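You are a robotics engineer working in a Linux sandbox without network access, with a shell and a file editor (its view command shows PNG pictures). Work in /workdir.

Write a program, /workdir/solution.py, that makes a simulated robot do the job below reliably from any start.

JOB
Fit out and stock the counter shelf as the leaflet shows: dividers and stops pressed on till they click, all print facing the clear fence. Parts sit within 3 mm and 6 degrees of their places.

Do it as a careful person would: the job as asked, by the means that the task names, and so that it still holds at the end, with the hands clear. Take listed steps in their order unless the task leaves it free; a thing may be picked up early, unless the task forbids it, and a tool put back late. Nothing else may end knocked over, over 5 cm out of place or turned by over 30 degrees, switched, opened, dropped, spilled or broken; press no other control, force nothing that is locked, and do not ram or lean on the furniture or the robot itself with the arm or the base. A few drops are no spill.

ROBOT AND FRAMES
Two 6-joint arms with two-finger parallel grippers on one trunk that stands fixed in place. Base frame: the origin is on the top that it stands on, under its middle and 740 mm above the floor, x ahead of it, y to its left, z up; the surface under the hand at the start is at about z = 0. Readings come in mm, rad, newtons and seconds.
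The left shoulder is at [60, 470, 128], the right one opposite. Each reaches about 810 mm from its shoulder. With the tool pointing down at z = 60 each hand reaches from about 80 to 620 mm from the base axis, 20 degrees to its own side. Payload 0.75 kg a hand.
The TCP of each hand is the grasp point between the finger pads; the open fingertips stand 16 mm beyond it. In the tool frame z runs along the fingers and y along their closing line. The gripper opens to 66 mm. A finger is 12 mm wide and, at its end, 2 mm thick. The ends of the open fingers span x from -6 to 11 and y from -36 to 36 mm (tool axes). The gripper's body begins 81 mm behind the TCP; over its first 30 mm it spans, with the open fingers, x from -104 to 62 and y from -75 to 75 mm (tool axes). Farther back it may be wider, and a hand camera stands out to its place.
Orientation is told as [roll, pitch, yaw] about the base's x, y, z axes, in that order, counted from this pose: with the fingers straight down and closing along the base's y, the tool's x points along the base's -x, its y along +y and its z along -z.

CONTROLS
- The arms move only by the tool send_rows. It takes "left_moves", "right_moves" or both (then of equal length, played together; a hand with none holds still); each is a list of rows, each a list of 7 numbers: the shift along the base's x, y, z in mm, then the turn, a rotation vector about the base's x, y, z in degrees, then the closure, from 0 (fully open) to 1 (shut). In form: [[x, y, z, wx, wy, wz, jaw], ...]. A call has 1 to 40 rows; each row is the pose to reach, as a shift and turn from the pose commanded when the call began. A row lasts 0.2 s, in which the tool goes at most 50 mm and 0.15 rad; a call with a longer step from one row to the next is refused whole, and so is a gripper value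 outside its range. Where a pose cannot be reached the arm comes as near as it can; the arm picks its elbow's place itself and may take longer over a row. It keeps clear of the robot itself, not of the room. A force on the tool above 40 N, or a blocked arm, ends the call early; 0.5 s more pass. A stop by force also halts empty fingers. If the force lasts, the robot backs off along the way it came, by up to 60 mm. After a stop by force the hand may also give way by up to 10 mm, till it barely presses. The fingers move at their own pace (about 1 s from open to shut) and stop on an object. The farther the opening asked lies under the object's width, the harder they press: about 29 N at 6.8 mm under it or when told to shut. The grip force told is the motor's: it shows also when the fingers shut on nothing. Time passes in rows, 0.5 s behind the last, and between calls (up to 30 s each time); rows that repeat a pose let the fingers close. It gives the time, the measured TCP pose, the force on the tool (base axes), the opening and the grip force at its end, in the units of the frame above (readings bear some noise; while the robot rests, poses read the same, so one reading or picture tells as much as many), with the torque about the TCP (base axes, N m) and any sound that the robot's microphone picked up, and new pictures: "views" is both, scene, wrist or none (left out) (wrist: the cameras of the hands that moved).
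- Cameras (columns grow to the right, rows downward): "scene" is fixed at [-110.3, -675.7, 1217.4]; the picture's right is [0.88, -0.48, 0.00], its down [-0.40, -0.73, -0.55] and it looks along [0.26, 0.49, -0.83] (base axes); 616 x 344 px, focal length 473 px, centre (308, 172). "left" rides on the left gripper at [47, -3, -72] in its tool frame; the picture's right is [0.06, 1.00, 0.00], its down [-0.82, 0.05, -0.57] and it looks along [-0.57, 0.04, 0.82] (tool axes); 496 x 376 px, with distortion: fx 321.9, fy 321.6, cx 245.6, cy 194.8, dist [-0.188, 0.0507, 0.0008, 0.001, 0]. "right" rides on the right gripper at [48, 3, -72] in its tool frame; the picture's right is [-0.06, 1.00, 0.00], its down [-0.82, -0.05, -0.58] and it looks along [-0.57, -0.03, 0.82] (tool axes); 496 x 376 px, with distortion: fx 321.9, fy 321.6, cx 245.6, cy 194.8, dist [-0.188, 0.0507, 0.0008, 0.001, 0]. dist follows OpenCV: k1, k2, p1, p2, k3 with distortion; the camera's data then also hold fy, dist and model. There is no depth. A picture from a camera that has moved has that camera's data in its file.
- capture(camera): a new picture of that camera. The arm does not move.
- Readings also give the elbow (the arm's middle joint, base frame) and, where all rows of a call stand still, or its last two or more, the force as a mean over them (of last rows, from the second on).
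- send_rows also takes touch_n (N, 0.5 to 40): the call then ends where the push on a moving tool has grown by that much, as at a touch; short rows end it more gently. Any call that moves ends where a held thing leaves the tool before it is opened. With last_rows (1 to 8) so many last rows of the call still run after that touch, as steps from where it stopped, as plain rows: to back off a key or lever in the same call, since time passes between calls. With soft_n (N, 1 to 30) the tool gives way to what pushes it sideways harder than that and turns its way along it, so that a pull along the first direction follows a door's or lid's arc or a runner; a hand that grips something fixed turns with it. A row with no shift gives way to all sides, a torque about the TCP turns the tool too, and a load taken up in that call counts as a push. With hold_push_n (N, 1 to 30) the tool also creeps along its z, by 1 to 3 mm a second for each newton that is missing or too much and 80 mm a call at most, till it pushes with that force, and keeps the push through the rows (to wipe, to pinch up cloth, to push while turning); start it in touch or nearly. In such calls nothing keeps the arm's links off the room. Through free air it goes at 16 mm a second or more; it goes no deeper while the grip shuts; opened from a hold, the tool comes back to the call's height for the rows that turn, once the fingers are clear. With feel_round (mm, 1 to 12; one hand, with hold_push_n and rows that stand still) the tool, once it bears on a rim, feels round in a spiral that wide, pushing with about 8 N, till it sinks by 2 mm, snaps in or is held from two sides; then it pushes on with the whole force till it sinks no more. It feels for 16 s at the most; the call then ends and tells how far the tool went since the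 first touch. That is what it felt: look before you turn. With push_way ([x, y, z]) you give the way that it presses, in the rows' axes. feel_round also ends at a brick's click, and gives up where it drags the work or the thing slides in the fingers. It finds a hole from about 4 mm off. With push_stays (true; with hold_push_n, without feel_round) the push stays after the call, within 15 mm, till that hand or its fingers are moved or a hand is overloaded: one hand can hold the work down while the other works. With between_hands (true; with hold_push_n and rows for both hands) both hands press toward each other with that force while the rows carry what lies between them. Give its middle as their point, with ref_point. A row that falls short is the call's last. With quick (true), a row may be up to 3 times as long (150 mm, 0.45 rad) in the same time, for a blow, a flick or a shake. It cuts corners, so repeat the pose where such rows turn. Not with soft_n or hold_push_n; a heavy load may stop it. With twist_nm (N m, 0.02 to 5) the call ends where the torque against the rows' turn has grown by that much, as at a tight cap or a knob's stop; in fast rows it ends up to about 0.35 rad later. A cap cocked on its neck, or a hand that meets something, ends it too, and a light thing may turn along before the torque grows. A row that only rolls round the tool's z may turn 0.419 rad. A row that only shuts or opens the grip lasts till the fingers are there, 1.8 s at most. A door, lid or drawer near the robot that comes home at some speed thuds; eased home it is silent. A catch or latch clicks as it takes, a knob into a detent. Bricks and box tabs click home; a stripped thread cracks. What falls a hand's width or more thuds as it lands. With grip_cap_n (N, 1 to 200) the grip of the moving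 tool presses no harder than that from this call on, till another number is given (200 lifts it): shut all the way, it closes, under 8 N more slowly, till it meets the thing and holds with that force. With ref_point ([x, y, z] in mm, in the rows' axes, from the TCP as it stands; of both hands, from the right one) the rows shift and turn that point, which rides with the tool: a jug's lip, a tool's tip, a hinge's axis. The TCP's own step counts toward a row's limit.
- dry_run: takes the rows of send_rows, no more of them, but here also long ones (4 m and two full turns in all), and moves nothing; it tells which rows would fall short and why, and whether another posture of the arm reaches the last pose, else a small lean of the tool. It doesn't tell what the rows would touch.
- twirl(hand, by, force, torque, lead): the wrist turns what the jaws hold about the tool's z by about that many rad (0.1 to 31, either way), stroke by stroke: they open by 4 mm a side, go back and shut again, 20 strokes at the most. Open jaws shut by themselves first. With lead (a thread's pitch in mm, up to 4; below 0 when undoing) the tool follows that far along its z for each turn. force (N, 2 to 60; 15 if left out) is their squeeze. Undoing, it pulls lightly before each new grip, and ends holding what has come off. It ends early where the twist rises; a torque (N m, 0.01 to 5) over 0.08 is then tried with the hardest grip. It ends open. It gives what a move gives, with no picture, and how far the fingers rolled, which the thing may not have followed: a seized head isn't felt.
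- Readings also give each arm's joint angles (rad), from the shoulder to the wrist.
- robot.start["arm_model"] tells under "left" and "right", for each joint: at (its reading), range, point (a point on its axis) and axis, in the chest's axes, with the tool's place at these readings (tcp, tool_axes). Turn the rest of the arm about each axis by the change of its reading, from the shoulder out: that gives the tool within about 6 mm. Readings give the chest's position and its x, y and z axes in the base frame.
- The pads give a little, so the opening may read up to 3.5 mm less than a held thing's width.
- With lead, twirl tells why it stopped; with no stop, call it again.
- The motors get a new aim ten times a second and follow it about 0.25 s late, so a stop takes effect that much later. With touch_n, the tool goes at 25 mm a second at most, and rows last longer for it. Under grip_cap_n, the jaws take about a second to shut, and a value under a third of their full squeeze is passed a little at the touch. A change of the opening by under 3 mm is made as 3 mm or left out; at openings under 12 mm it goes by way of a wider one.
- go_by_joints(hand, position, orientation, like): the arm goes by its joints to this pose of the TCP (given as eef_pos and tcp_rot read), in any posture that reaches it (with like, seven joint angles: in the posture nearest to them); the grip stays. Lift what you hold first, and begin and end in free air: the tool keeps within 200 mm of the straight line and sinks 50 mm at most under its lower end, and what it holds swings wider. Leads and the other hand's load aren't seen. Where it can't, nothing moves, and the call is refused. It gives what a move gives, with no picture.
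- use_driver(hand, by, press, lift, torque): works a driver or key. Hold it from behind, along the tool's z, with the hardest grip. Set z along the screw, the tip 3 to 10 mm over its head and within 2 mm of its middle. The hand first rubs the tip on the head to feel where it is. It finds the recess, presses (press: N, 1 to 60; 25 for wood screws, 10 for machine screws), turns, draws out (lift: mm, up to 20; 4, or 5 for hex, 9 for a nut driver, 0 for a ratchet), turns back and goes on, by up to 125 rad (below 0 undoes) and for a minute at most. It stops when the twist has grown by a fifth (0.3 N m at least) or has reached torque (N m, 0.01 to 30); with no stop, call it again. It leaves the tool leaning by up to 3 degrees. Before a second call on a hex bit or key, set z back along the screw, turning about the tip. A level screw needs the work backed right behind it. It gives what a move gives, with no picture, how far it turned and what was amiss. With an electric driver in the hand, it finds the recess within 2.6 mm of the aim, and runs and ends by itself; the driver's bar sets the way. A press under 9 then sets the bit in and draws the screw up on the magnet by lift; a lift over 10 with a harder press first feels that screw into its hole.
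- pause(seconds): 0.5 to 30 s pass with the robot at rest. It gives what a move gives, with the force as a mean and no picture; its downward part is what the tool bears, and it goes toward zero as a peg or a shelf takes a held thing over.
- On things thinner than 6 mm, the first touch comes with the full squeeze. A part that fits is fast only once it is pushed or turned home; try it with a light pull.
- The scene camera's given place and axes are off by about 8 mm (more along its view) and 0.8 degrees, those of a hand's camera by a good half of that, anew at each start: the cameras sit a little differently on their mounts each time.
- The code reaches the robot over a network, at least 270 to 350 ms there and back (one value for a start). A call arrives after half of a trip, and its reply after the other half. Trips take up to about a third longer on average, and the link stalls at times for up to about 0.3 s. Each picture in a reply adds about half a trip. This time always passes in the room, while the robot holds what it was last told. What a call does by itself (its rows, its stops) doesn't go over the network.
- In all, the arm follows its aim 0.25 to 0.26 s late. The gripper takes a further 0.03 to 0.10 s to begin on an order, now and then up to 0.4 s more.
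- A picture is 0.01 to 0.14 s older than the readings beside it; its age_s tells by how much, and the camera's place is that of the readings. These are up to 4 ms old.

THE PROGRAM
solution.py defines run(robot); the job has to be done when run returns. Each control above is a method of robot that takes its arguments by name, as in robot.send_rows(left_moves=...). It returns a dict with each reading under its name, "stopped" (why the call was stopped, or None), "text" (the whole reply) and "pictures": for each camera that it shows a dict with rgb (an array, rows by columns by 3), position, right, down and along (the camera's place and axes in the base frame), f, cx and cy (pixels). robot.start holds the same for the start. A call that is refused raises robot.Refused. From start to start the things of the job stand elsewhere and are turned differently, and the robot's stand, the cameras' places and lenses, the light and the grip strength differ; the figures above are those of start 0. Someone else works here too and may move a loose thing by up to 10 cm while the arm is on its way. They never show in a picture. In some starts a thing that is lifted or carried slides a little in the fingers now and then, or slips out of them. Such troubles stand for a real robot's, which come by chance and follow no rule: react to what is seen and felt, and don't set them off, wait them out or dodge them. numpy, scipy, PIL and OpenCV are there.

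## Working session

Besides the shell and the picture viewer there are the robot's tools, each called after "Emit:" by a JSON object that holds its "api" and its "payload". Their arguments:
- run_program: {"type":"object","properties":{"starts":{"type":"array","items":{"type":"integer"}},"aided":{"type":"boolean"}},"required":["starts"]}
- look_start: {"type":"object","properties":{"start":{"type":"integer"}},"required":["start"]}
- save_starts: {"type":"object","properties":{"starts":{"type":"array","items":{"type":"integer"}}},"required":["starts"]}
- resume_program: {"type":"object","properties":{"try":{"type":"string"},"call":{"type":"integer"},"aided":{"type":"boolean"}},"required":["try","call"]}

Start 0 reads:
t: 0.0
left_eef_pos: [282.6, 214.0, 308.8]
left_tcp_rot: [0.014, 0.012, -0.003]
left_contact_force: [0.0, -0.9, -0.6]
left_moment: [0.0, -0.01, 0.0]
left_opening: 66.0
left_grip_force: 0.1
left_joint angles: [0.855, -0.017, 0.0, 1.321, 0.0, 1.859, 0.852]
left_elbow: [95.2, 429.1, 429.0]
right_eef_pos: [284.5, -38.4, 234.6]
right_tcp_rot: [-0.019, 0.014, 0.011]
right_contact_force: [0.6, 0.6, 0.0]
right_moment: [-0.03, -0.01, 0.02]
right_opening: 66.0
right_grip_force: 0.1
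right_joint angles: [1.089, 0.52, 0.0, 0.798, 0.003, 1.848, 1.079]
right_elbow: [153.0, -291.9, 359.1]
chest position: [-0.1, -0.0, 128.0]
chest axes: [[1.0, 0.0004, 0.0], [-0.0004, 1.0, 0.0], [0.0, 0.0, 1.0]]
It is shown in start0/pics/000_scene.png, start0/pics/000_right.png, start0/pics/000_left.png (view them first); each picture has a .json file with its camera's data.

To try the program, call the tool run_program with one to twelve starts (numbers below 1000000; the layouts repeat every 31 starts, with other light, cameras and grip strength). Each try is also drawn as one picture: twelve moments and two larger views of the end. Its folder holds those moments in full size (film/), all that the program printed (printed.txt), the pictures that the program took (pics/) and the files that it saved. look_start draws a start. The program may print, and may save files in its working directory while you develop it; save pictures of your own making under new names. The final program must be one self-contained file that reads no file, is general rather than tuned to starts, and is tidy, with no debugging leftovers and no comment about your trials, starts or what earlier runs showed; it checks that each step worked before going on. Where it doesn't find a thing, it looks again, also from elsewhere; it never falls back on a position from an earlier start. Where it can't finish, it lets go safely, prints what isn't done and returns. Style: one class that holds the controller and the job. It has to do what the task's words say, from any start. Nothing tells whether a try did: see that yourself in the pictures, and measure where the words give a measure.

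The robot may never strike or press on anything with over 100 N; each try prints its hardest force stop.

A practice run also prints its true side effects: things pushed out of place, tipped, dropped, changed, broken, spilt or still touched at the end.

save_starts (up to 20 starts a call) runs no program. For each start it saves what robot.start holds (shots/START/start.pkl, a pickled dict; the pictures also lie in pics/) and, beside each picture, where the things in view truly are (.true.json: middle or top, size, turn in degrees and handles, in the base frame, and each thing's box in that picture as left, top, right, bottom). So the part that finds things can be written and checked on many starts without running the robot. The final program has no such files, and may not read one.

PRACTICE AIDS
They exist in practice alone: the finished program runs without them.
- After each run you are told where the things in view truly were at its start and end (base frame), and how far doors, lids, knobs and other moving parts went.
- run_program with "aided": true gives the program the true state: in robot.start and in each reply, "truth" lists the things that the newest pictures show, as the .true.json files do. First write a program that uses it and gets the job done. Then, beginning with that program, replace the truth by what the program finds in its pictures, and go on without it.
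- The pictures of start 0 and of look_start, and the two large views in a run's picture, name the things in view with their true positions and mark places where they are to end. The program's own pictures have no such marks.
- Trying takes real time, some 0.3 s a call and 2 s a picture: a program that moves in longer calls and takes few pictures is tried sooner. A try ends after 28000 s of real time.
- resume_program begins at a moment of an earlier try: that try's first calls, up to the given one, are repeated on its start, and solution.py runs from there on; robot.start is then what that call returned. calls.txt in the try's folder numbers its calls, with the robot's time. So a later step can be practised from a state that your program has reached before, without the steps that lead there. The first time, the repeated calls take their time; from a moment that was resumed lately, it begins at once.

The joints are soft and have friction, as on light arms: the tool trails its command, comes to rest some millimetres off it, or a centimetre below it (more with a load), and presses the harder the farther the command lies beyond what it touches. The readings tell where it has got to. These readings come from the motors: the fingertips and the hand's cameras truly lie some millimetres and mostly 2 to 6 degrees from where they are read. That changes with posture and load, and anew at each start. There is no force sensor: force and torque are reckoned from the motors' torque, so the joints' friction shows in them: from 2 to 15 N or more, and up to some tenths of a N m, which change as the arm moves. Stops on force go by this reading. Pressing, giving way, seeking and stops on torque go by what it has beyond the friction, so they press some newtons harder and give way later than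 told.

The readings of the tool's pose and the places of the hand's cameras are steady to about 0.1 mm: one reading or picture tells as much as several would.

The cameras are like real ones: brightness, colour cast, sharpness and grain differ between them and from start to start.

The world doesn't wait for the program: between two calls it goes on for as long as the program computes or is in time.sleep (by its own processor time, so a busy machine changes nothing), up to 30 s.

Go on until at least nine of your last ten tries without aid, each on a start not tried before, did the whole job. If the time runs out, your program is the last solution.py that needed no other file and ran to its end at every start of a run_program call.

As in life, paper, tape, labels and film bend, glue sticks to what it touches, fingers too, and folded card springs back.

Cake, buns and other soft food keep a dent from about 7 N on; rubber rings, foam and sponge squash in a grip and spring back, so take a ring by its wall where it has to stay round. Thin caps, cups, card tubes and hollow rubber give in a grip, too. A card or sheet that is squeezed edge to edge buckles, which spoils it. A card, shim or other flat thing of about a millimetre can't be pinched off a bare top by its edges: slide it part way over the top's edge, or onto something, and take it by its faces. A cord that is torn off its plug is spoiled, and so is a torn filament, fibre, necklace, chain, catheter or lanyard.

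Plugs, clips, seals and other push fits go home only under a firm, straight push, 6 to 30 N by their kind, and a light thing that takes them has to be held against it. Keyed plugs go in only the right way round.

```bash
cd /workdir; ls -laR . | head -60; cat start0/pics/*.json; nproc; free -g; python3 -c "import cv2, scipy, numpy; print(cv2.__version__, scipy.__version__, numpy.__version__)"
```

```text
.:
total 16
drwxr-xr-x  4 agent agent 4096 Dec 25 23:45 .
drwxr-xr-x 22 root  root  4096 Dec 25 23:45 ..
drwxr-xr-x  2 agent agent 4096 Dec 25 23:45 pics
drwxr-xr-x  3 agent agent 4096 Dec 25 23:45 start0

./pics:
total 8
drwxr-xr-x 2 agent agent 4096 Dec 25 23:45 .
drwxr-xr-x 4 agent agent 4096 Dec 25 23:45 ..

./start0:
total 12
drwxr-xr-x 3 agent agent 4096 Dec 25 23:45 .
drwxr-xr-x 4 agent agent 4096 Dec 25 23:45 ..
drwxr-xr-x 2 agent agent 4096 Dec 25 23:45 pics

./start0/pics:
total 884
drwxr-xr-x 2 agent agent   4096 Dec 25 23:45 .
drwxr-xr-x 3 agent agent   4096 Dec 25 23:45 ..
-rw-r--r-- 1 agent agent    271 Jan  1  1970 000_left.json
-rw-r--r-- 1 agent agent 268809 Jan  1  1970 000_left.png
-rw-r--r-- 1 agent agent    273 Jan  1  1970 000_right.json
-rw-r--r-- 1 agent agent 250394 Jan  1  1970 000_right.png
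-rw-r--r-- 1 agent agent    197 Jan  1  1970 000_scene.json
-rw-r--r-- 1 agent agent 356582 Jan  1  1970 000_scene.png
{"position": [236.5, 209.9, 381.3], "right": [-0.0575, 0.9983, 0.0154], "down": [0.8241, 0.0387, 0.5652], "along": [0.5636, 0.0452, -0.8248], "f": 321.9, "cx": 245.6, "cy": 194.8, "fy": 321.6, "dist": [-0.188, 0.0507, 0.0008, 0.001, 0], "model": "radial", "age_s": 0.028}{"position": [238.2, -34.0, 306.6], "right": [0.0482, 0.9986, -0.0208], "down": [0.8246, -0.0281, 0.5649], "along": [0.5636, -0.0444, -0.8249], "f": 321.9, "cx": 245.6, "cy": 194.8, "fy": 321.6, "dist": [-0.188, 0.0507, 0.0008, 0.001, 0], "model": "radial", "age_s": 0.053}{"position": [-110.3, -675.7, 1217.4], "right": [0.8794, -0.4761, 0.0], "down": [-0.3962, -0.7318, -0.5545], "along": [0.264, 0.4876, -0.8322], "f": 472.6, "cx": 308.0, "cy": 172.0, "age_s": 0.059}2
               total        used        free      shared  buff/cache   available
Mem:               3           0           3           0           0           3
Swap:              0           0           0
4.12.0 1.16.1 2.3.5
```

View /workdir/start0/pics/000_scene.png

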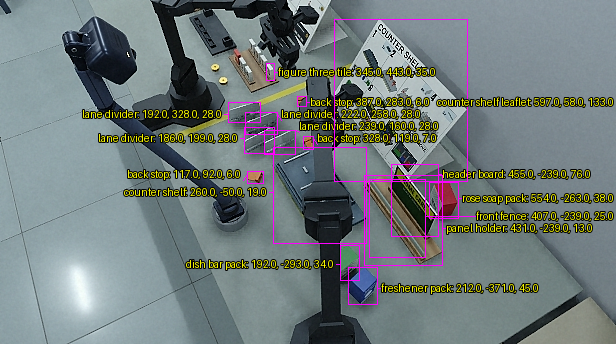

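View /workdir/start0/pics/000_right.png

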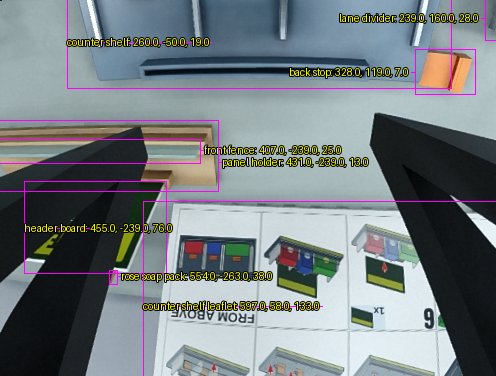

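View /workdir/start0/pics/000_left.png

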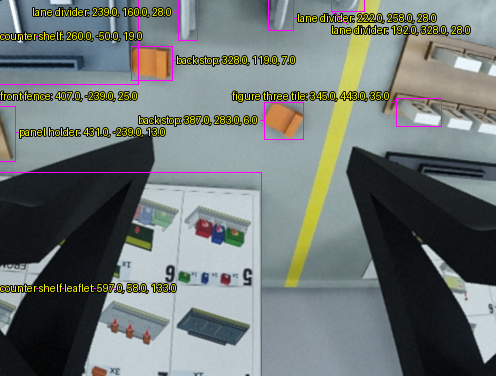

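Emit:
{"api": "save_starts", "payload": {"starts": [0,1,2,3,4,5,6,7,8,9,10,11,12,13,14,15,16,17,18,19]}}

```text
shots/0: start.pkl, pics/000_scene.true.json, pics/000_right.true.json, pics/000_left.true.json
shots/1: start.pkl, pics/000_scene.true.json, pics/000_right.true.json, pics/000_left.true.json
shots/2: start.pkl, pics/000_scene.true.json, pics/000_right.true.json, pics/000_left.true.json
shots/3: start.pkl, pics/000_scene.true.json, pics/000_right.true.json, pics/000_left.true.json
shots/4: start.pkl, pics/000_scene.true.json, pics/000_right.true.json, pics/000_left.true.json
shots/5: start.pkl, pics/000_scene.true.json, pics/000_right.true.json, pics/000_left.true.json
shots/6: start.pkl, pics/000_scene.true.json, pics/000_right.true.json, pics/000_left.true.json
shots/7: start.pkl, pics/000_scene.true.json, pics/000_right.true.json, pics/000_left.true.json
shots/8: start.pkl, pics/000_scene.true.json, pics/000_right.true.json, pics/000_left.true.json
shots/9: start.pkl, pics/000_scene.true.json, pics/000_right.true.json, pics/000_left.true.json
shots/10: start.pkl, pics/000_scene.true.json, pics/000_right.true.json, pics/000_left.true.json
shots/11: start.pkl, pics/000_scene.true.json, pics/000_right.true.json, pics/000_left.true.json
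shots/12: start.pkl, pics/000_scene.true.json, pics/000_right.true.json, pics/000_left.true.json
shots/13: start.pkl, pics/000_scene.true.json, pics/000_right.true.json, pics/000_left.true.json
shots/14: start.pkl, pics/000_scene.true.json, pics/000_right.true.json, pics/000_left.true.json
shots/15: start.pkl, pics/000_scene.true.json, pics/000_right.true.json, pics/000_left.true.json
shots/16: start.pkl, pics/000_scene.true.json, pics/000_right.true.json, pics/000_left.true.json
shots/17: start.pkl, pics/000_scene.true.json, pics/000_right.true.json, pics/000_left.true.json
shots/18: start.pkl, pics/000_scene.true.json, pics/000_right.true.json, pics/000_left.true.json
shots/19: start.pkl, pics/000_scene.true.json, pics/000_right.true.json, pics/000_left.true.json
```

Emit:
{"api": "look_start", "payload": {"start": 1}}

```text
t: 0.0
left_eef_pos: [301.2, 403.5, 334.3]
left_tcp_rot: [0.005, 0.016, 0.001]
left_contact_force: [-0.1, -0.6, -0.2]
left_moment: [-0.01, -0.02, 0.01]
left_opening: 66.0
left_grip_force: 0.1
left_joint angles: [0.271, -0.29, 0.0, 1.515, 0.0, 1.934, 0.271]
left_elbow: [32.0, 478.1, 432.7]
right_eef_pos: [394.6, -470.9, 202.2]
right_tcp_rot: [0.002, 0.019, -0.007]
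right_contact_force: [0.7, -1.0, -0.1]
right_moment: [0.0, 0.0, 0.0]
right_opening: 66.0
right_grip_force: 0.0
right_joint angles: [-0.003, -0.065, 0.0, 1.733, 0.002, 1.492, 0.003]
right_elbow: [99.8, -469.8, 430.9]
chest position: [-0.0, 0.1, 128.0]
chest axes: [[1.0, 0.0, 0.0], [0.0, 1.0, 0.0], [0.0, 0.0, 1.0]]
pictures: runs/002_start1/pics/000_scene.png, runs/002_start1/pics/000_right.png, runs/002_start1/pics/000_left.png
```

```bash
cd /workdir; ls shots/0 shots/0/pics; for c in scene right left; do echo $c; cat shots/0/pics/000_$c.true.json; echo; done; python3 -c "
import pickle
d=pickle.load(open('shots/0/start.pkl','rb'))
for k,v in d.items():
    if k=='pictures':
        for c,p in v.items():
            print(c,{a:(b if a!='rgb' else b.shape) for a,b in p.items()})
    else: print(k,':',v)
"
```

```text
shots/0:
pics
start.pkl

shots/0/pics:
000_left.json
000_left.png
000_left.true.json
000_right.json
000_right.png
000_right.true.json
000_scene.json
000_scene.png
000_scene.true.json
scene
{"time_s": 0.0, "things": [{"name": "counter shelf", "centre": [260.0, -50.0, 19.0], "size": [296.0, 156.0, 38.0], "yaw": -90.0, "tilt": 0, "foot_top_z": [0.0, 38.0], "box": [273, 147, 366, 243]}, {"name": "front fence", "centre": [407.0, -239.0, 25.0], "size": [270.0, 4.0, 34.0], "yaw": -90.0, "tilt": 0, "foot_top_z": [8.0, 42.0], "box": [369, 179, 425, 257]}, {"name": "header board", "centre": [455.0, -239.0, 76.0], "size": [180.0, 4.0, 135.0], "yaw": -90.0, "tilt": 0, "foot_top_z": [8.0, 143.0], "box": [391, 164, 438, 236]}, {"name": "dish bar pack", "centre": [192.0, -293.0, 34.0], "size": [90.0, 45.0, 68.0], "yaw": -169.0, "tilt": 0, "foot_top_z": [0.0, 68.0], "box": [340, 245, 359, 280]}, {"name": "freshener pack", "centre": [212.0, -371.0, 45.0], "size": [50.0, 45.0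, 90.0], "yaw": 14.0, "tilt": 0, "foot_top_z": [0.0, 90.0], "box": [348, 267, 377, 304]}, {"name": "rose soap pack", "centre": [554.0, -263.0, 38.0], "size": [70.0, 45.0, 75.0], "yaw": 72.0, "tilt": 0, "foot_top_z": [0.0, 75.0], "box": [429, 182, 458, 218]}, {"name": "lane divider", "centre": [239.0, 160.0, 28.0], "size": [14.0, 108.0, 55.0], "yaw": -88.0, "tilt": 0, "foot_top_z": [0.0, 55.0], "box": [264, 130, 295, 154]}, {"name": "lane divider", "centre": [186.0, 199.0, 28.0], "size": [14.0, 108.0, 55.0], "yaw": -84.0, "tilt": 0, "foot_top_z": [0.0, 55.0], "box": [244, 127, 274, 153]}, {"name": "lane divider", "centre": [222.0, 258.0, 28.0], "size": [14.0, 108.0, 55.0], "yaw": -93.0, "tilt": 0, "foot_top_z": [0.0, 55.0], "box": [245, 112, 277, 134]}, {"name": "lane divider", "centre": [192.0, 328.0, 28.0], "size": [14.0, 108.0, 55.0], "yaw": -96.0, "tilt": 0, "foot_top_z": [0.0, 55.0], "box": [228, 102, 260, 122]}, {"name": "back stop", "centre": [117.0, 92.0, 6.0], "size": [32.0, 17.0, 42.0], "yaw": -137.0, "tilt": 101, "foot_top_z": [-6.0, 18.0], "box": [247, 171, 263, 183]}, {"name": "back stop", "centre": [328.0, 119.0, 7.0], "size": [32.0, 17.0, 42.0], "yaw": 0.0, "tilt": 97, "foot_top_z": [-4.0, 18.0], "box": [303, 136, 313, 149]}, {"name": "back stop", "centre": [387.0, 283.0, 6.0], "size": [32.0, 17.0, 42.0], "yaw": -18.0, "tilt": 101, "foot_top_z": [-6.0, 18.0], "box": [297, 96, 306, 106]}, {"name": "panel holder", "centre": [431.0, -239.0, 13.0], "size": [290.0, 75.0, 25.0], "yaw": -90.0, "tilt": 0, "foot_top_z": [0.0, 25.0], "box": [364, 175, 442, 265]}, {"name": "counter shelf leaflet", "centre": [597.0, 58.0, 133.0], "size": [420.0, 193.0, 265.0], "yaw": -90.0, "tilt": 0, "foot_top_z": [0.0, 265.0], "box": [334, 19, 467, 181]}, {"name": "figure three tile",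 "centre": [345.0, 443.0, 35.0], "size": [34.0, 12.0, 53.0], "yaw": -90.0, "tilt": 0, "foot_top_z": [8.0, 61.0], "box": [266, 63, 274, 80]}]}
right
{"time_s": 0.0, "things": [{"name": "counter shelf", "centre": [260.0, -50.0, 19.0], "size": [296.0, 156.0, 38.0], "yaw": -90.0, "tilt": 0, "foot_top_z": [0.0, 38.0], "box": [67, -8, 451, 88]}, {"name": "front fence", "centre": [407.0, -239.0, 25.0], "size": [270.0, 4.0, 34.0], "yaw": -90.0, "tilt": 0, "foot_top_z": [8.0, 42.0], "box": [-22, 139, 200, 163]}, {"name": "header board", "centre": [455.0, -239.0, 76.0], "size": [180.0, 4.0, 135.0], "yaw": -90.0, "tilt": 0, "foot_top_z": [8.0, 143.0], "box": [24, 181, 166, 273]}, {"name": "dish bar pack", "centre": [192.0, -293.0, 34.0], "size": [90.0, 45.0, 68.0], "yaw": -169.0, "tilt": 0, "foot_top_z": [0.0, 68.0]}, {"name": "freshener pack", "centre": [212.0, -371.0, 45.0], "size": [50.0, 45.0, 90.0], "yaw": 14.0, "tilt": 0, "foot_top_z": [0.0, 90.0]}, {"name": "rose soap pack", "centre": [554.0, -263.0, 38.0], "size": [70.0, 45.0, 75.0], "yaw": 72.0, "tilt": 0, "foot_top_z": [0.0, 75.0], "box": [109, 270, 117, 284]}, {"name": "lane divider", "centre": [239.0, 160.0, 28.0], "size": [14.0, 108.0, 55.0], "yaw": -88.0, "tilt": 0, "foot_top_z": [0.0, 55.0], "box": [485, -1, 507, 40]}, {"name": "lane divider", "centre": [186.0, 199.0, 28.0], "size": [14.0, 108.0, 55.0], "yaw": -84.0, "tilt": 0, "foot_top_z": [0.0, 55.0]}, {"name": "lane divider", "centre": [222.0, 258.0, 28.0], "size": [14.0, 108.0, 55.0], "yaw": -93.0, "tilt": 0, "foot_top_z": [0.0, 55.0]}, {"name": "lane divider", "centre": [192.0, 328.0, 28.0], "size": [14.0, 108.0, 55.0], "yaw": -96.0, "tilt": 0, "foot_top_z": [0.0, 55.0]}, {"name": "back stop", "centre": [117.0, 92.0, 6.0], "size": [32.0, 17.0, 42.0], "yaw": -137.0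, "tilt": 101, "foot_top_z": [-6.0, 18.0]}, {"name": "back stop", "centre": [328.0, 119.0, 7.0], "size": [32.0, 17.0, 42.0], "yaw": 0.0, "tilt": 97, "foot_top_z": [-4.0, 18.0], "box": [415, 49, 475, 94]}, {"name": "back stop", "centre": [387.0, 283.0, 6.0], "size": [32.0, 17.0, 42.0], "yaw": -18.0, "tilt": 101, "foot_top_z": [-6.0, 18.0]}, {"name": "panel holder", "centre": [431.0, -239.0, 13.0], "size": [290.0, 75.0, 25.0], "yaw": -90.0, "tilt": 0, "foot_top_z": [0.0, 25.0], "box": [-22, 120, 218, 191]}, {"name": "counter shelf leaflet", "centre": [597.0, 58.0, 133.0], "size": [420.0, 193.0, 265.0], "yaw": -90.0, "tilt": 0, "foot_top_z": [0.0, 265.0], "box": [143, 201, 515, 406]}, {"name": "figure three tile", "centre": [345.0, 443.0, 35.0], "size": [34.0, 12.0, 53.0], "yaw": -90.0, "tilt": 0, "foot_top_z": [8.0, 61.0]}]}
left
{"time_s": 0.0, "things": [{"name": "counter shelf", "centre": [260.0, -50.0, 19.0], "size": [296.0, 156.0, 38.0], "yaw": -90.0, "tilt": 0, "foot_top_z": [0.0, 38.0], "box": [-18, -14, 138, 84]}, {"name": "front fence", "centre": [407.0, -239.0, 25.0], "size": [270.0, 4.0, 34.0], "yaw": -90.0, "tilt": 0, "foot_top_z": [8.0, 42.0], "box": [-21, 123, -14, 131]}, {"name": "header board", "centre": [455.0, -239.0, 76.0], "size": [180.0, 4.0, 135.0], "yaw": -90.0, "tilt": 0, "foot_top_z": [8.0, 143.0]}, {"name": "dish bar pack", "centre": [192.0, -293.0, 34.0], "size": [90.0, 45.0, 68.0], "yaw": -169.0, "tilt": 0, "foot_top_z": [0.0, 68.0]}, {"name": "freshener pack", "centre": [212.0, -371.0, 45.0], "size": [50.0, 45.0, 90.0], "yaw": 14.0, "tilt": 0, "foot_top_z": [0.0, 90.0]}, {"name": "rose soap pack", "centre": [554.0, -263.0, 38.0], "size": [70.0, 45.0, 75.0], "yaw": 72.0, "tilt": 0, "foot_top_z": [0.0, 75.0]}, {"name": "lane divider", "centre": [239.0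, 160.0, 28.0], "size": [14.0, 108.0, 55.0], "yaw": -88.0, "tilt": 0, "foot_top_z": [0.0, 55.0], "box": [178, -18, 197, 40]}, {"name": "lane divider", "centre": [186.0, 199.0, 28.0], "size": [14.0, 108.0, 55.0], "yaw": -84.0, "tilt": 0, "foot_top_z": [0.0, 55.0]}, {"name": "lane divider", "centre": [222.0, 258.0, 28.0], "size": [14.0, 108.0, 55.0], "yaw": -93.0, "tilt": 0, "foot_top_z": [0.0, 55.0], "box": [268, -18, 293, 30]}, {"name": "lane divider", "centre": [192.0, 328.0, 28.0], "size": [14.0, 108.0, 55.0], "yaw": -96.0, "tilt": 0, "foot_top_z": [0.0, 55.0], "box": [331, -16, 364, 11]}, {"name": "back stop", "centre": [117.0, 92.0, 6.0], "size": [32.0, 17.0, 42.0], "yaw": -137.0, "tilt": 101, "foot_top_z": [-6.0, 18.0]}, {"name": "back stop", "centre": [328.0, 119.0, 7.0], "size": [32.0, 17.0, 42.0], "yaw": 0.0, "tilt": 97, "foot_top_z": [-4.0, 18.0], "box": [131, 46, 172, 80]}, {"name": "back stop", "centre": [387.0, 283.0, 6.0], "size": [32.0, 17.0, 42.0], "yaw": -18.0, "tilt": 101, "foot_top_z": [-6.0, 18.0], "box": [264, 102, 303, 139]}, {"name": "panel holder", "centre": [431.0, -239.0, 13.0], "size": [290.0, 75.0, 25.0], "yaw": -90.0, "tilt": 0, "foot_top_z": [0.0, 25.0], "box": [-22, 106, 15, 161]}, {"name": "counter shelf leaflet", "centre": [597.0, 58.0, 133.0], "size": [420.0, 193.0, 265.0], "yaw": -90.0, "tilt": 0, "foot_top_z": [0.0, 265.0], "box": [-22, 172, 261, 409]}, {"name": "figure three tile", "centre": [345.0, 443.0, 35.0], "size": [34.0, 12.0, 53.0], "yaw": -90.0, "tilt": 0, "foot_top_z": [8.0, 61.0], "box": [396, 98, 441, 126]}]}
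stopped : None
text : t: 0.0
left_eef_pos: [282.6, 214.0, 308.8]
left_tcp_rot: [0.014, 0.012, -0.003]
left_contact_force: [0.0, -0.9, -0.6]
left_moment: [0.0, -0.01, 0.0]
left_opening: 66.0
left_grip_force: 0.1
left_joint angles: [0.855, -0.017, 0.0, 1.321, 0.0, 1.859, 0.852]
left_elbow: [95.2, 429.1, 429.0]
right_eef_pos: [284.5, -38.4, 234.6]
right_tcp_rot: [-0.019, 0.014, 0.011]
right_contact_force: [0.6, 0.6, 0.0]
right_moment: [-0.03, -0.01, 0.02]
right_opening: 66.0
right_grip_force: 0.1
right_joint angles: [1.089, 0.52, 0.0, 0.798, 0.003, 1.848, 1.079]
right_elbow: [153.0, -291.9, 359.1]
chest position: [-0.1, -0.0, 128.0]
chest axes: [[1.0, 0.0004, 0.0], [-0.0004, 1.0, 0.0], [0.0, 0.0, 1.0]]
t : 0.0
left_eef_pos : [282.6, 214.0, 308.8]
left_tcp_rot : [0.014, 0.012, -0.003]
left_contact_force : [0.0, -0.9, -0.6]
left_moment : [0.0, -0.01, 0.0]
left_opening : 66.0
left_grip_force : 0.1
left_joint angles : [0.855, -0.017, 0.0, 1.321, 0.0, 1.859, 0.852]
left_elbow : [95.2, 429.1, 429.0]
right_eef_pos : [284.5, -38.4, 234.6]
right_tcp_rot : [-0.019, 0.014, 0.011]
right_contact_force : [0.6, 0.6, 0.0]
right_moment : [-0.03, -0.01, 0.02]
right_opening : 66.0
right_grip_force : 0.1
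right_joint angles : [1.089, 0.52, 0.0, 0.798, 0.003, 1.848, 1.079]
right_elbow : [153.0, -291.9, 359.1]
chest position : [-0.1, -0.0, 128.0]
chest axes : [[1.0, 0.0004, 0.0], [-0.0004, 1.0, 0.0], [0.0, 0.0, 1.0]]
scene {'position': array([-110.3, -675.7, 1217.4]), 'right': array([ 0.8794, -0.4761,  0.    ]), 'down': array([-0.3962, -0.7318, -0.5545]), 'along': array([ 0.264 ,  0.4876, -0.8322]), 'f': 472.6, 'cx': 308.0, 'cy': 172.0, 'age_s': 0.059, 'rgb': (344, 616, 3)}
right {'position': array([238.2, -34. , 306.6]), 'right': array([ 0.0482,  0.9986, -0.0208]), 'down': array([ 0.8246, -0.0281,  0.5649]), 'along': array([ 0.5636, -0.0444, -0.8249]), 'f': 321.9, 'cx': 245.6, 'cy': 194.8, 'fy': 321.6, 'dist': array([-0.188 ,  0.0507,  0.0008,  0.001 ,  0.    ]), 'model': 'radial', 'age_s': 0.053, 'rgb': (376, 496, 3)}
left {'position': array([236.5, 209.9, 381.3]), 'right': array([-0.0575,  0.9983,  0.0154]), 'down': array([0.8241, 0.0387, 0.5652]), 'along': array([ 0.5636,  0.0452, -0.8248]), 'f': 321.9, 'cx': 245.6, 'cy': 194.8, 'fy': 321.6, 'dist': array([-0.188 ,  0.0507,  0.0008,  0.001 ,  0.    ]), 'model': 'radial', 'age_s': 0.028, 'rgb': (376, 496, 3)}
arm_model : {'left': {'at': [0.85504, -0.01815, 0.0, 1.32139, 0.00052, 1.85843, 0.8512], 'range': [[-3.05433, 3.05433], [-1.81514, 1.22173], [0.0, 0.0], [0.03491, 3.10669], [-3.05433, 3.05433], [-1.8326, 2.19911], [-3.05433, 3.05433]], 'point': [[60.0, 470.0, -48.0], [60.0, 470.0, 0.0], [60.0, 470.0, 0.0], [95.5, 429.2, 301.1], [222.1, 283.6, 354.0], [285.3, 210.9, 380.4], [283.9, 212.4, 275.7]], 'axis': [[0.0, 0.0, -1.0], [0.7546, 0.6562, 0.0], [0.0, 0.0, 0.0], [0.7546, 0.6562, 0.0], [-0.6328, 0.7277, -0.2645], [0.7547, 0.6561, -0.0005], [0.0135, -0.0147, 0.9998]], 'slides': [False, False, False, False, False, False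, False], 'tcp': [282.7, 213.8, 180.7], 'tool_axes': [[-0.9999, 0.0031, 0.0127], [0.0033, 0.9999, 0.0147], [-0.0127, 0.0147, -0.9998]]}, 'right': {'at': [1.08978, 0.51958, 0.0, 0.79744, 0.00314, 1.84883, 1.07931], 'range': [[-3.05433, 3.05433], [-1.81514, 1.22173], [0.0, 0.0], [0.03491, 3.10669], [-3.05433, 3.05433], [-1.8326, 2.19911], [-3.05433, 3.05433]], 'point': [[60.0, -470.0, -48.0], [60.0, -470.0, 0.0], [60.0, -470.0, 0.0], [152.8, -292.1, 230.9], [242.4, -120.5, 281.1], [287.2, -34.7, 306.2], [285.7, -36.8, 201.5]], 'axis': [[0.0, 0.0, 1.0], [-0.8866, 0.4626, 0.0], [0.0, 0.0, 0.0], [-0.8866, 0.4626, 0.0], [0.4478, 0.8582, 0.2511], [-0.8869, 0.4619, 0.0031], [-0.0139, -0.02, -0.9997]], 'slides': [False, False, False, False, False, False, False], 'tcp': [284.5, -38.7, 106.5], 'tool_axes': [[-0.9999, -0.0105, 0.0133], [-0.0107, 0.9997, -0.0198], [-0.0131, -0.02, -0.9997]]}}
```

View /workdir/runs/002_start1/pics/000_scene.png

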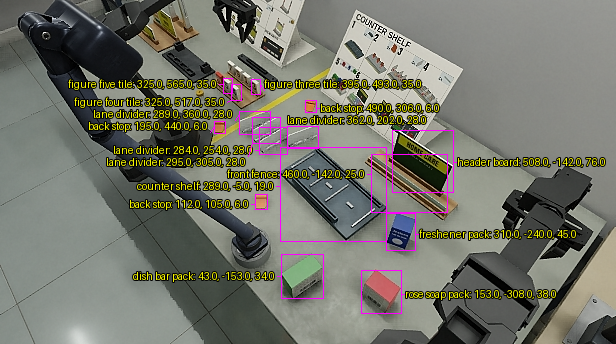

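```bash
cd /workdir; mkdir -p v; cat > view.py <<'E'
import sys,cv2,numpy as np
def up(src,dst,s=2,crop=None):
    im=cv2.imread(src)
    if crop: im=im[crop[1]:crop[3],crop[0]:crop[2]]
    cv2.imwrite(dst,cv2.resize(im,None,fx=s,fy=s,interpolation=cv2.INTER_CUBIC))
if __name__=='__main__':
    a=sys.argv
    up(a[1],a[2],float(a[3]),[int(x) for x in a[4:8]] if len(a)>4 else None)
E
python3 view.py shots/1/pics/000_scene.png v/a.png 4 170 0 520 344
python3 - <<'E'
import cv2,numpy as np
ims=[cv2.imread(f'shots/{i}/pics/000_scene.png') for i in range(2,11)]
print([i.shape for i in ims])
cv2.imwrite('v/b.png',np.vstack([np.hstack(ims[i*3:i*3+3]) for i in range(3)]))
E
```

```text
[(344, 616, 3), (344, 616, 3), (344, 616, 3), (344, 616, 3), (344, 616, 3), (344, 616, 3), (344, 616, 3), (344, 616, 3), (344, 616, 3)]
```

View /workdir/v/a.png

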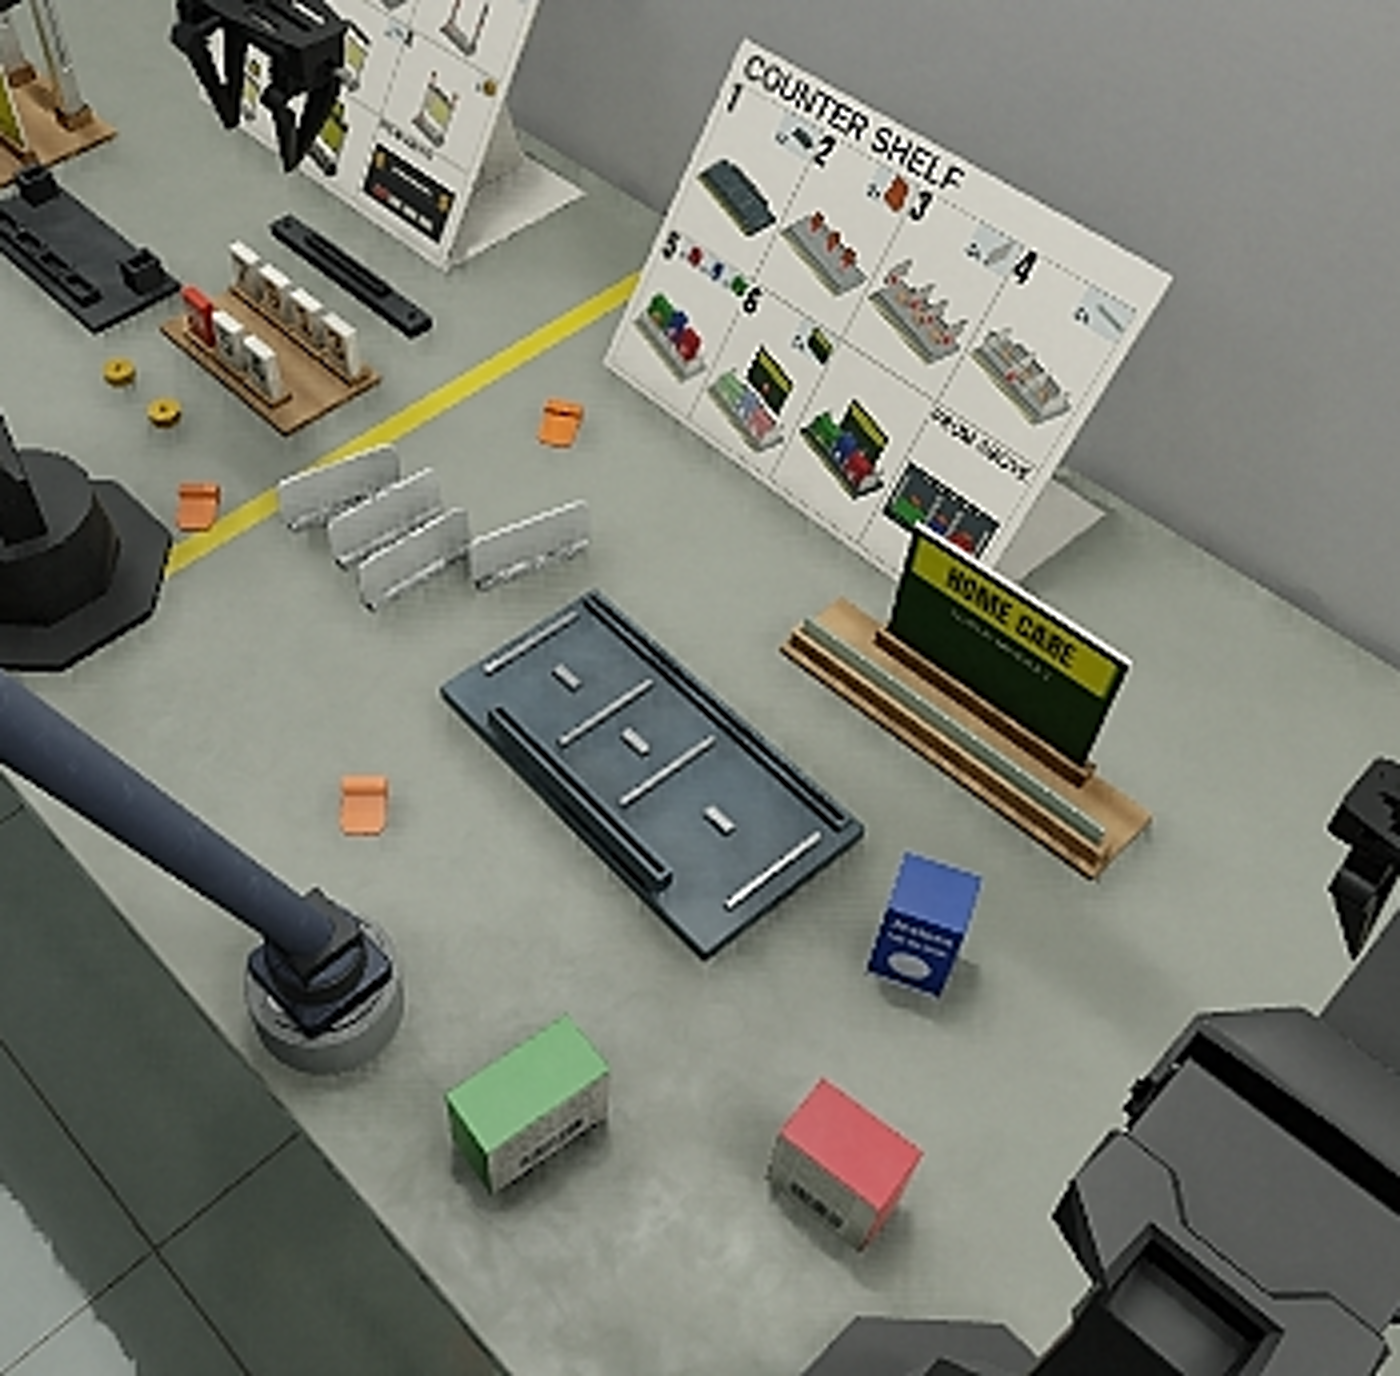

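View /workdir/v/b.png

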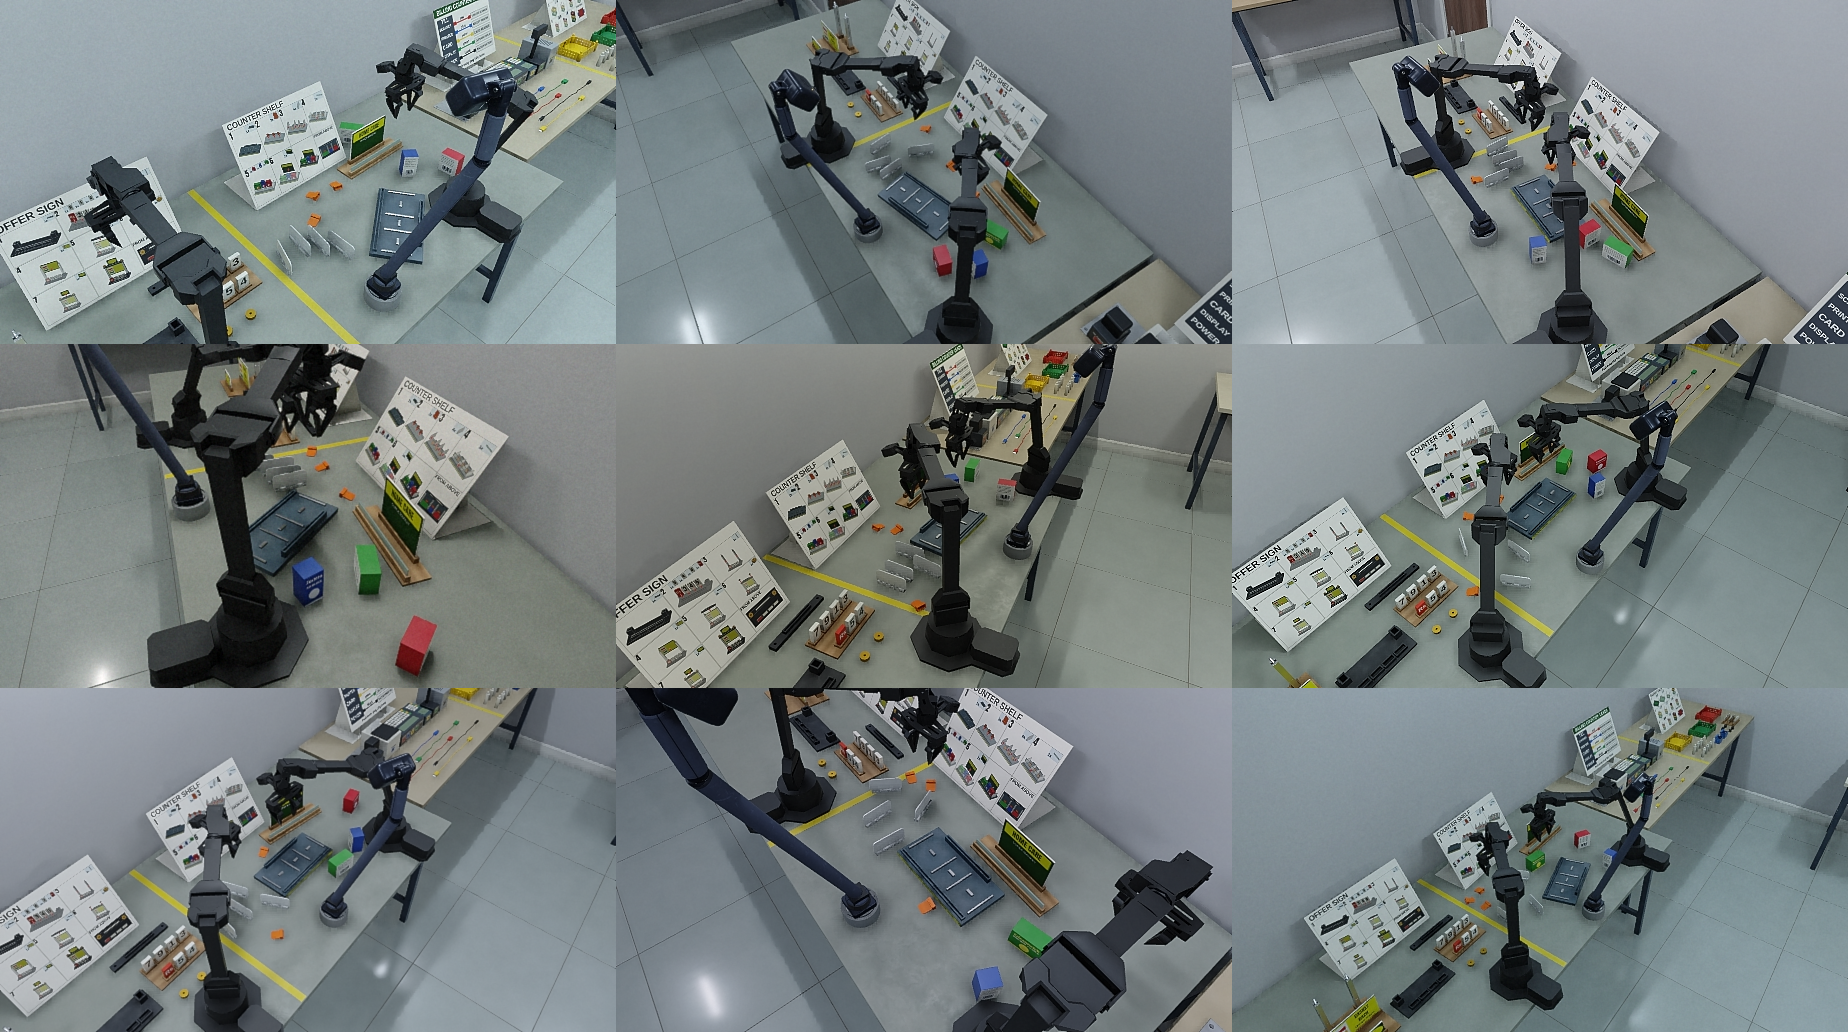

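Emit:
{"api": "save_starts", "payload": {"starts": [20,21,22,23,24,25,26,27,28,29,30,31,32,33]}}

```text
shots/20: start.pkl, pics/000_scene.true.json, pics/000_right.true.json, pics/000_left.true.json
shots/21: start.pkl, pics/000_scene.true.json, pics/000_right.true.json, pics/000_left.true.json
shots/22: start.pkl, pics/000_scene.true.json, pics/000_right.true.json, pics/000_left.true.json
shots/23: start.pkl, pics/000_scene.true.json, pics/000_right.true.json, pics/000_left.true.json
shots/24: start.pkl, pics/000_scene.true.json, pics/000_right.true.json, pics/000_left.true.json
shots/25: start.pkl, pics/000_scene.true.json, pics/000_right.true.json, pics/000_left.true.json
shots/26: start.pkl, pics/000_scene.true.json, pics/000_right.true.json, pics/000_left.true.json
shots/27: start.pkl, pics/000_scene.true.json, pics/000_right.true.json, pics/000_left.true.json
shots/28: start.pkl, pics/000_scene.true.json, pics/000_right.true.json, pics/000_left.true.json
shots/29: start.pkl, pics/000_scene.true.json, pics/000_right.true.json, pics/000_left.true.json
shots/30: start.pkl, pics/000_scene.true.json, pics/000_right.true.json, pics/000_left.true.json
shots/31: start.pkl, pics/000_scene.true.json, pics/000_right.true.json, pics/000_left.true.json
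shots/32: start.pkl, pics/000_scene.true.json, pics/000_right.true.json, pics/000_left.true.json
shots/33: start.pkl, pics/000_scene.true.json, pics/000_right.true.json, pics/000_left.true.json
```

```bash
cd /workdir; python3 - <<'E'
import json,pickle
for i in range(34):
    T={}
    for c in ['scene','left','right']:
        for t in json.load(open(f'shots/{i}/pics/000_{c}.true.json'))['things']:
            T[(t['name'],tuple(t['centre']))]=t
    s=f'{i}: '
    ab={'counter shelf':'SH','front fence':'FE','header board':'HB','dish bar pack':'G','freshener pack':'B','rose soap pack':'R','lane divider':'d','back stop':'s','counter shelf leaflet':'LF'}
    oth=[]
    for (n,c),t in T.items():
        if n in ab:
            s+=f"{ab[n]}({c[0]:.0f},{c[1]:.0f},{t['yaw']:.0f}"+(f",t{t['tilt']}" if t['tilt'] else '')+") "
        elif n!='panel holder' and 'tile' not in n: oth.append(n)
    print(s,oth)
E
```

```text
0: SH(260,-50,-90) FE(407,-239,-90) HB(455,-239,-90) G(192,-293,-169) B(212,-371,14) R(554,-263,72) d(239,160,-88) d(186,199,-84) d(222,258,-93) d(192,328,-96) s(117,92,-137,t101) s(328,119,0,t97) s(387,283,-18,t101) LF(597,58,-90)  []
1: SH(289,-5,87) FE(460,-142,-89) HB(508,-142,-89) G(43,-153,173) B(310,-240,-66) R(153,-308,97) d(362,202,-106) d(284,254,-93) d(295,305,-94) d(289,360,-104) s(112,105,-43,t101) s(490,306,-57,t101) s(195,440,-44,t101)  []
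2: SH(141,-244,126) FE(410,-440,-90) HB(458,-440,-90) G(564,-466,36) B(288,-473,51) R(194,-598,4) d(193,-34,-89) d(249,5,-97) d(286,47,-96) d(269,123,-107) s(334,-54,-159,t101) s(410,-229,75,t101) s(426,-133,108,t101)  ['offer sign leaflet']
3: SH(215,-2,106) FE(463,-203,-91) HB(511,-204,-91) G(350,-260,-67) B(232,-332,79) R(144,-255,-106) d(201,193,-79) d(352,216,-110) d(172,242,-98) d(232,335,-77) s(442,329,-147,t101) s(420,90,14,t101) s(405,-67,-159,t101) LF(648,137,-89)  []
4: SH(260,0,-90) FE(414,-216,-90) HB(462,-216,-90) G(346,-312,113) B(116,-179,161) R(304,-202,-175) d(161,215,-88) d(244,253,-92) d(242,304,-96) d(247,383,-81) s(470,159,87,t101) s(97,264,84,t101) s(385,183,-145,t101) LF(612,118,-91)  []
5: SH(217,-178,-144) FE(428,-311,-92) HB(476,-313,-92) G(341,-405,71) B(201,-405,14) R(337,-614,-142) d(294,8,-88) d(286,48,-96) d(282,102,-92) d(228,145,-104) s(426,180,-30,t101) s(437,-95,40,t101) s(423,78,-90,t101)  []
6: SH(260,-7,-99) FE(455,-212,-95) HB(503,-216,-95) G(328,-413,95) B(352,-230,-136) R(142,-312,10) d(326,195,-90) d(239,240,-99) d(312,299,-93) d(311,352,-92) s(506,95,-14,t101) s(198,391,61,t101) s(437,85,156,t101) LF(669,182,-91)  []
7: SH(310,-100,-90) FE(465,-324,-95) HB(513,-328,-95) G(375,-359,-73) B(178,-310,70) R(262,-442,-105) d(368,105,-95) d(227,128,-94) d(415,224,-123) d(152,237,-62) s(251,352,130,t101) s(500,107,-54,t101) s(468,-32,-163,t101) LF(659,-39,-90)  []
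8: SH(260,-100,-90) FE(393,-268,-99) HB(440,-276,-99) G(108,-193,80) B(127,-322,-39) R(277,-508,-79) d(192,93,-65) d(342,143,-71) d(265,193,-86) d(258,274,-99) s(104,186,130,t101) s(394,-71,-160,t101) s(433,255,-136,t101)  []
9: SH(260,-50,-90) FE(385,-155,-91) HB(433,-156,-91) G(286,-335,-78) B(124,-354,154) d(181,135,-91) d(347,189,-64) d(212,248,-85) d(302,338,-120) s(146,-96,-99,t101) s(402,333,-19,t101) s(432,261,-38,t101) LF(606,154,-90)  []
10: SH(203,-99,108) FE(472,-288,-88) HB(520,-287,-88) G(394,-102,-99) B(102,-312,-3) R(300,-381,63) d(404,22,-63) d(218,130,-109) d(362,170,-126) d(280,266,-98) s(497,196,89,t101) s(485,269,-28,t101) s(405,256,170,t101)  []
11: SH(277,-3,93) FE(408,-199,-95) HB(455,-203,-95) G(119,-82,102) B(426,82,91) R(256,-229,-138) d(117,79,-73) d(154,186,-102) d(269,253,-116) d(261,326,-85) s(409,412,-173,t101) s(395,300,-132,t101) s(262,417,135,t101)  []
12: SH(170,-20,98) FE(450,-154,-90) HB(498,-154,-90) G(335,-121,85) B(438,51,-112) R(153,-250,37) d(387,141,-118) d(314,246,-91) d(229,192,-89) d(173,340,-124) s(515,43,107,t101) s(326,372,-48,t101) s(485,142,45,t101)  []
13: SH(243,-14,-23) FE(453,-205,-92) HB(501,-207,-92) G(326,-289,30) B(207,-201,-99) R(148,-340,40) d(370,174,-61) d(228,183,-82) d(211,278,-92) d(254,231,-90) s(368,248,-115,t101) s(412,318,55,t101) s(500,221,118,t101) LF(649,81,-89)  []
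14: SH(234,12,36) FE(442,-234,-94) HB(490,-238,-94) G(210,-410,20) B(632,-182,-23) R(273,-224,15) d(301,208,-91) d(307,254,-83) d(296,306,-93) d(356,371,-64) s(404,275,-180,t101) s(484,347,-29,t101) s(439,116,-16,t101) LF(652,183,-92)  []
15: SH(343,28,3) FE(404,-231,-94) HB(452,-235,-94) G(311,-227,104) B(161,-172,-17) R(153,-354,-62) d(148,140,-86) d(227,199,-87) d(308,144,-90) d(174,271,-84) s(99,-37,-30,t101) s(431,255,104,t101) s(311,298,83,t101)  []
16: SH(262,4,-136) FE(456,-190,-90) HB(504,-190,-90) G(394,-331,-78) B(302,-240,14) R(271,-337,104) d(253,194,-95) d(208,256,-87) d(308,301,-84) d(214,360,-81) s(465,120,39,t101) s(495,38,-122,t101) s(399,221,-120,t101)  []
17: SH(245,-87,-131) FE(434,-301,-90) HB(482,-301,-90) G(343,-297,170) B(493,-32,143) R(353,-459,-22) d(286,110,-89) d(252,156,-84) d(252,193,-89) d(329,281,-58) s(506,45,15,t101) s(501,112,168,t101) s(482,186,78,t101)  []
18: SH(260,0,-90) FE(398,-190,-97) HB(445,-196,-97) G(284,-221,-170) B(140,-222,179) R(215,-302,-92) d(134,204,-83) d(204,250,-83) d(307,305,-95) d(162,336,-79) s(309,247,-144,t101) s(232,192,86,t101) s(287,365,-57,t101) LF(509,197,-95)  []
19: SH(265,-8,-15) FE(469,-135,-91) HB(517,-136,-91) G(270,-230,116) B(173,-174,174) R(260,-353,86) d(306,186,-73) d(300,247,-75) d(288,306,-93) d(168,339,-121) s(483,83,-137,t101) s(484,409,51,t101)  []
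20: SH(232,-112,-14) FE(456,-316,-96) HB(503,-321,-96) G(159,-307,134) B(218,-413,-153) R(318,-284,147) d(420,98,-119) d(178,155,-84) d(316,200,-77) d(324,251,-81) s(442,214,134,t101) s(327,89,-5,t101) LF(622,104,-85)  []
21: SH(262,30,-157) FE(459,-169,-90) HB(507,-169,-90) G(208,-247,117) B(341,-155,82) R(299,-363,62) d(333,194,-100) d(277,248,-92) d(303,296,-86) d(302,376,-110) s(401,371,-86,t101) s(492,142,81,t101) s(141,208,43,t101)  []
22: SH(200,-92,-93) FE(446,-268,-86) HB(493,-265,-86) G(352,-240,27) B(216,-413,-177) R(605,-302,127) d(299,94,-100) d(415,172,-125) d(263,147,-87) d(247,277,-62) s(482,249,65,t101) s(394,-64,-137,t101) s(492,31,176,t101) LF(662,-14,-87)  []
23: SH(229,72,-89) FE(387,-144,-90) HB(435,-143,-90) G(262,-145,-48) B(47,-201,-157) R(250,-297,142) d(188,263,-92) d(334,266,-108) d(311,335,-70) d(245,430,-83) s(428,42,-11,t101) s(363,157,89,t101) s(435,254,-120,t101)  []
24: SH(260,-50,-90) FE(407,-268,-81) HB(454,-261,-81) G(21,-132,-118) B(331,-354,87) R(258,-442,-3) d(151,143,-106) d(207,204,-92) d(309,247,-91) d(299,169,-95) s(445,-46,136,t101) s(414,258,-1,t101) s(399,85,17,t101) LF(618,42,-90)  []
25: SH(310,-100,-90) FE(475,-332,-92) HB(523,-334,-92) G(115,-185,62) B(167,-320,151) R(336,-375,39) d(386,79,-93) d(183,158,-90) d(350,140,-82) d(224,224,-83) s(164,286,-92,t101) s(142,-86,-81,t101) s(333,315,13,t101)  []
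26: SH(213,-37,-69) FE(417,-248,-94) HB(465,-251,-94) G(285,-290,-120) B(213,-451,-105) R(137,-267,174) d(218,159,-82) d(364,202,-56) d(212,211,-89) d(363,310,-89) s(431,-56,-74,t101) s(255,358,-59,t101) s(412,52,58,t101) LF(603,70,-90)  []
27: SH(310,-100,-90) FE(457,-249,-89) HB(505,-248,-89) G(278,-311,-172) B(151,-249,-161) R(215,-398,116) d(222,91,-87) d(391,98,-101) d(312,164,-67) d(177,245,-82) s(435,40,81,t101) s(155,-4,11,t101) s(415,206,26,t101)  []
28: SH(236,-50,-12) FE(454,-246,-88) HB(502,-244,-88) G(294,-414,-110) B(462,31,-51) R(320,-263,36) d(252,106,-65) d(283,199,-80) d(420,242,-82) d(201,301,-76) s(453,182,153,t101) s(396,312,102,t101) s(309,326,-99,t101)  []
29: SH(255,9,75) FE(402,-154,-90) HB(450,-153,-90) G(2,-147,22) B(298,-330,-107) R(254,-230,71) d(265,255,-90) d(132,281,-84) d(279,334,-104) d(308,404,-87) s(176,227,-169,t101) s(215,398,81,t101) s(478,386,-135,t101) LF(604,92,-91)  []
30: SH(225,56,-142) FE(459,-162,-94) HB(507,-165,-94) G(387,-253,-74) B(243,-255,-29) R(176,-356,-148) d(341,239,-87) d(306,287,-102) d(341,335,-93) d(289,422,-122) s(133,328,73,t101) s(492,156,-32,t101) s(183,255,-104,t101)  []
31: SH(260,-50,-90) FE(407,-239,-90) HB(455,-239,-90) G(192,-293,-169) B(212,-371,14) R(554,-263,72) d(239,160,-88) d(186,199,-84) d(222,258,-93) d(192,328,-96) s(117,92,-137,t101) s(328,119,0,t97) s(387,283,-18,t101) LF(597,58,-90)  []
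32: SH(289,-5,87) FE(460,-142,-89) HB(508,-142,-89) G(43,-153,173) B(310,-240,-66) R(153,-308,97) d(362,202,-106) d(284,254,-93) d(295,305,-94) d(289,360,-104) s(112,105,-43,t101) s(490,306,-57,t101) s(195,440,-44,t101)  []
33: SH(141,-244,126) FE(410,-440,-90) HB(458,-440,-90) G(564,-466,36) B(289,-472,51) R(195,-598,4) d(193,-33,-89) d(249,5,-97) d(286,47,-96) d(269,123,-107) s(334,-54,-159,t101) s(410,-229,75,t101) s(426,-133,108,t101)  ['offer sign leaflet']
```

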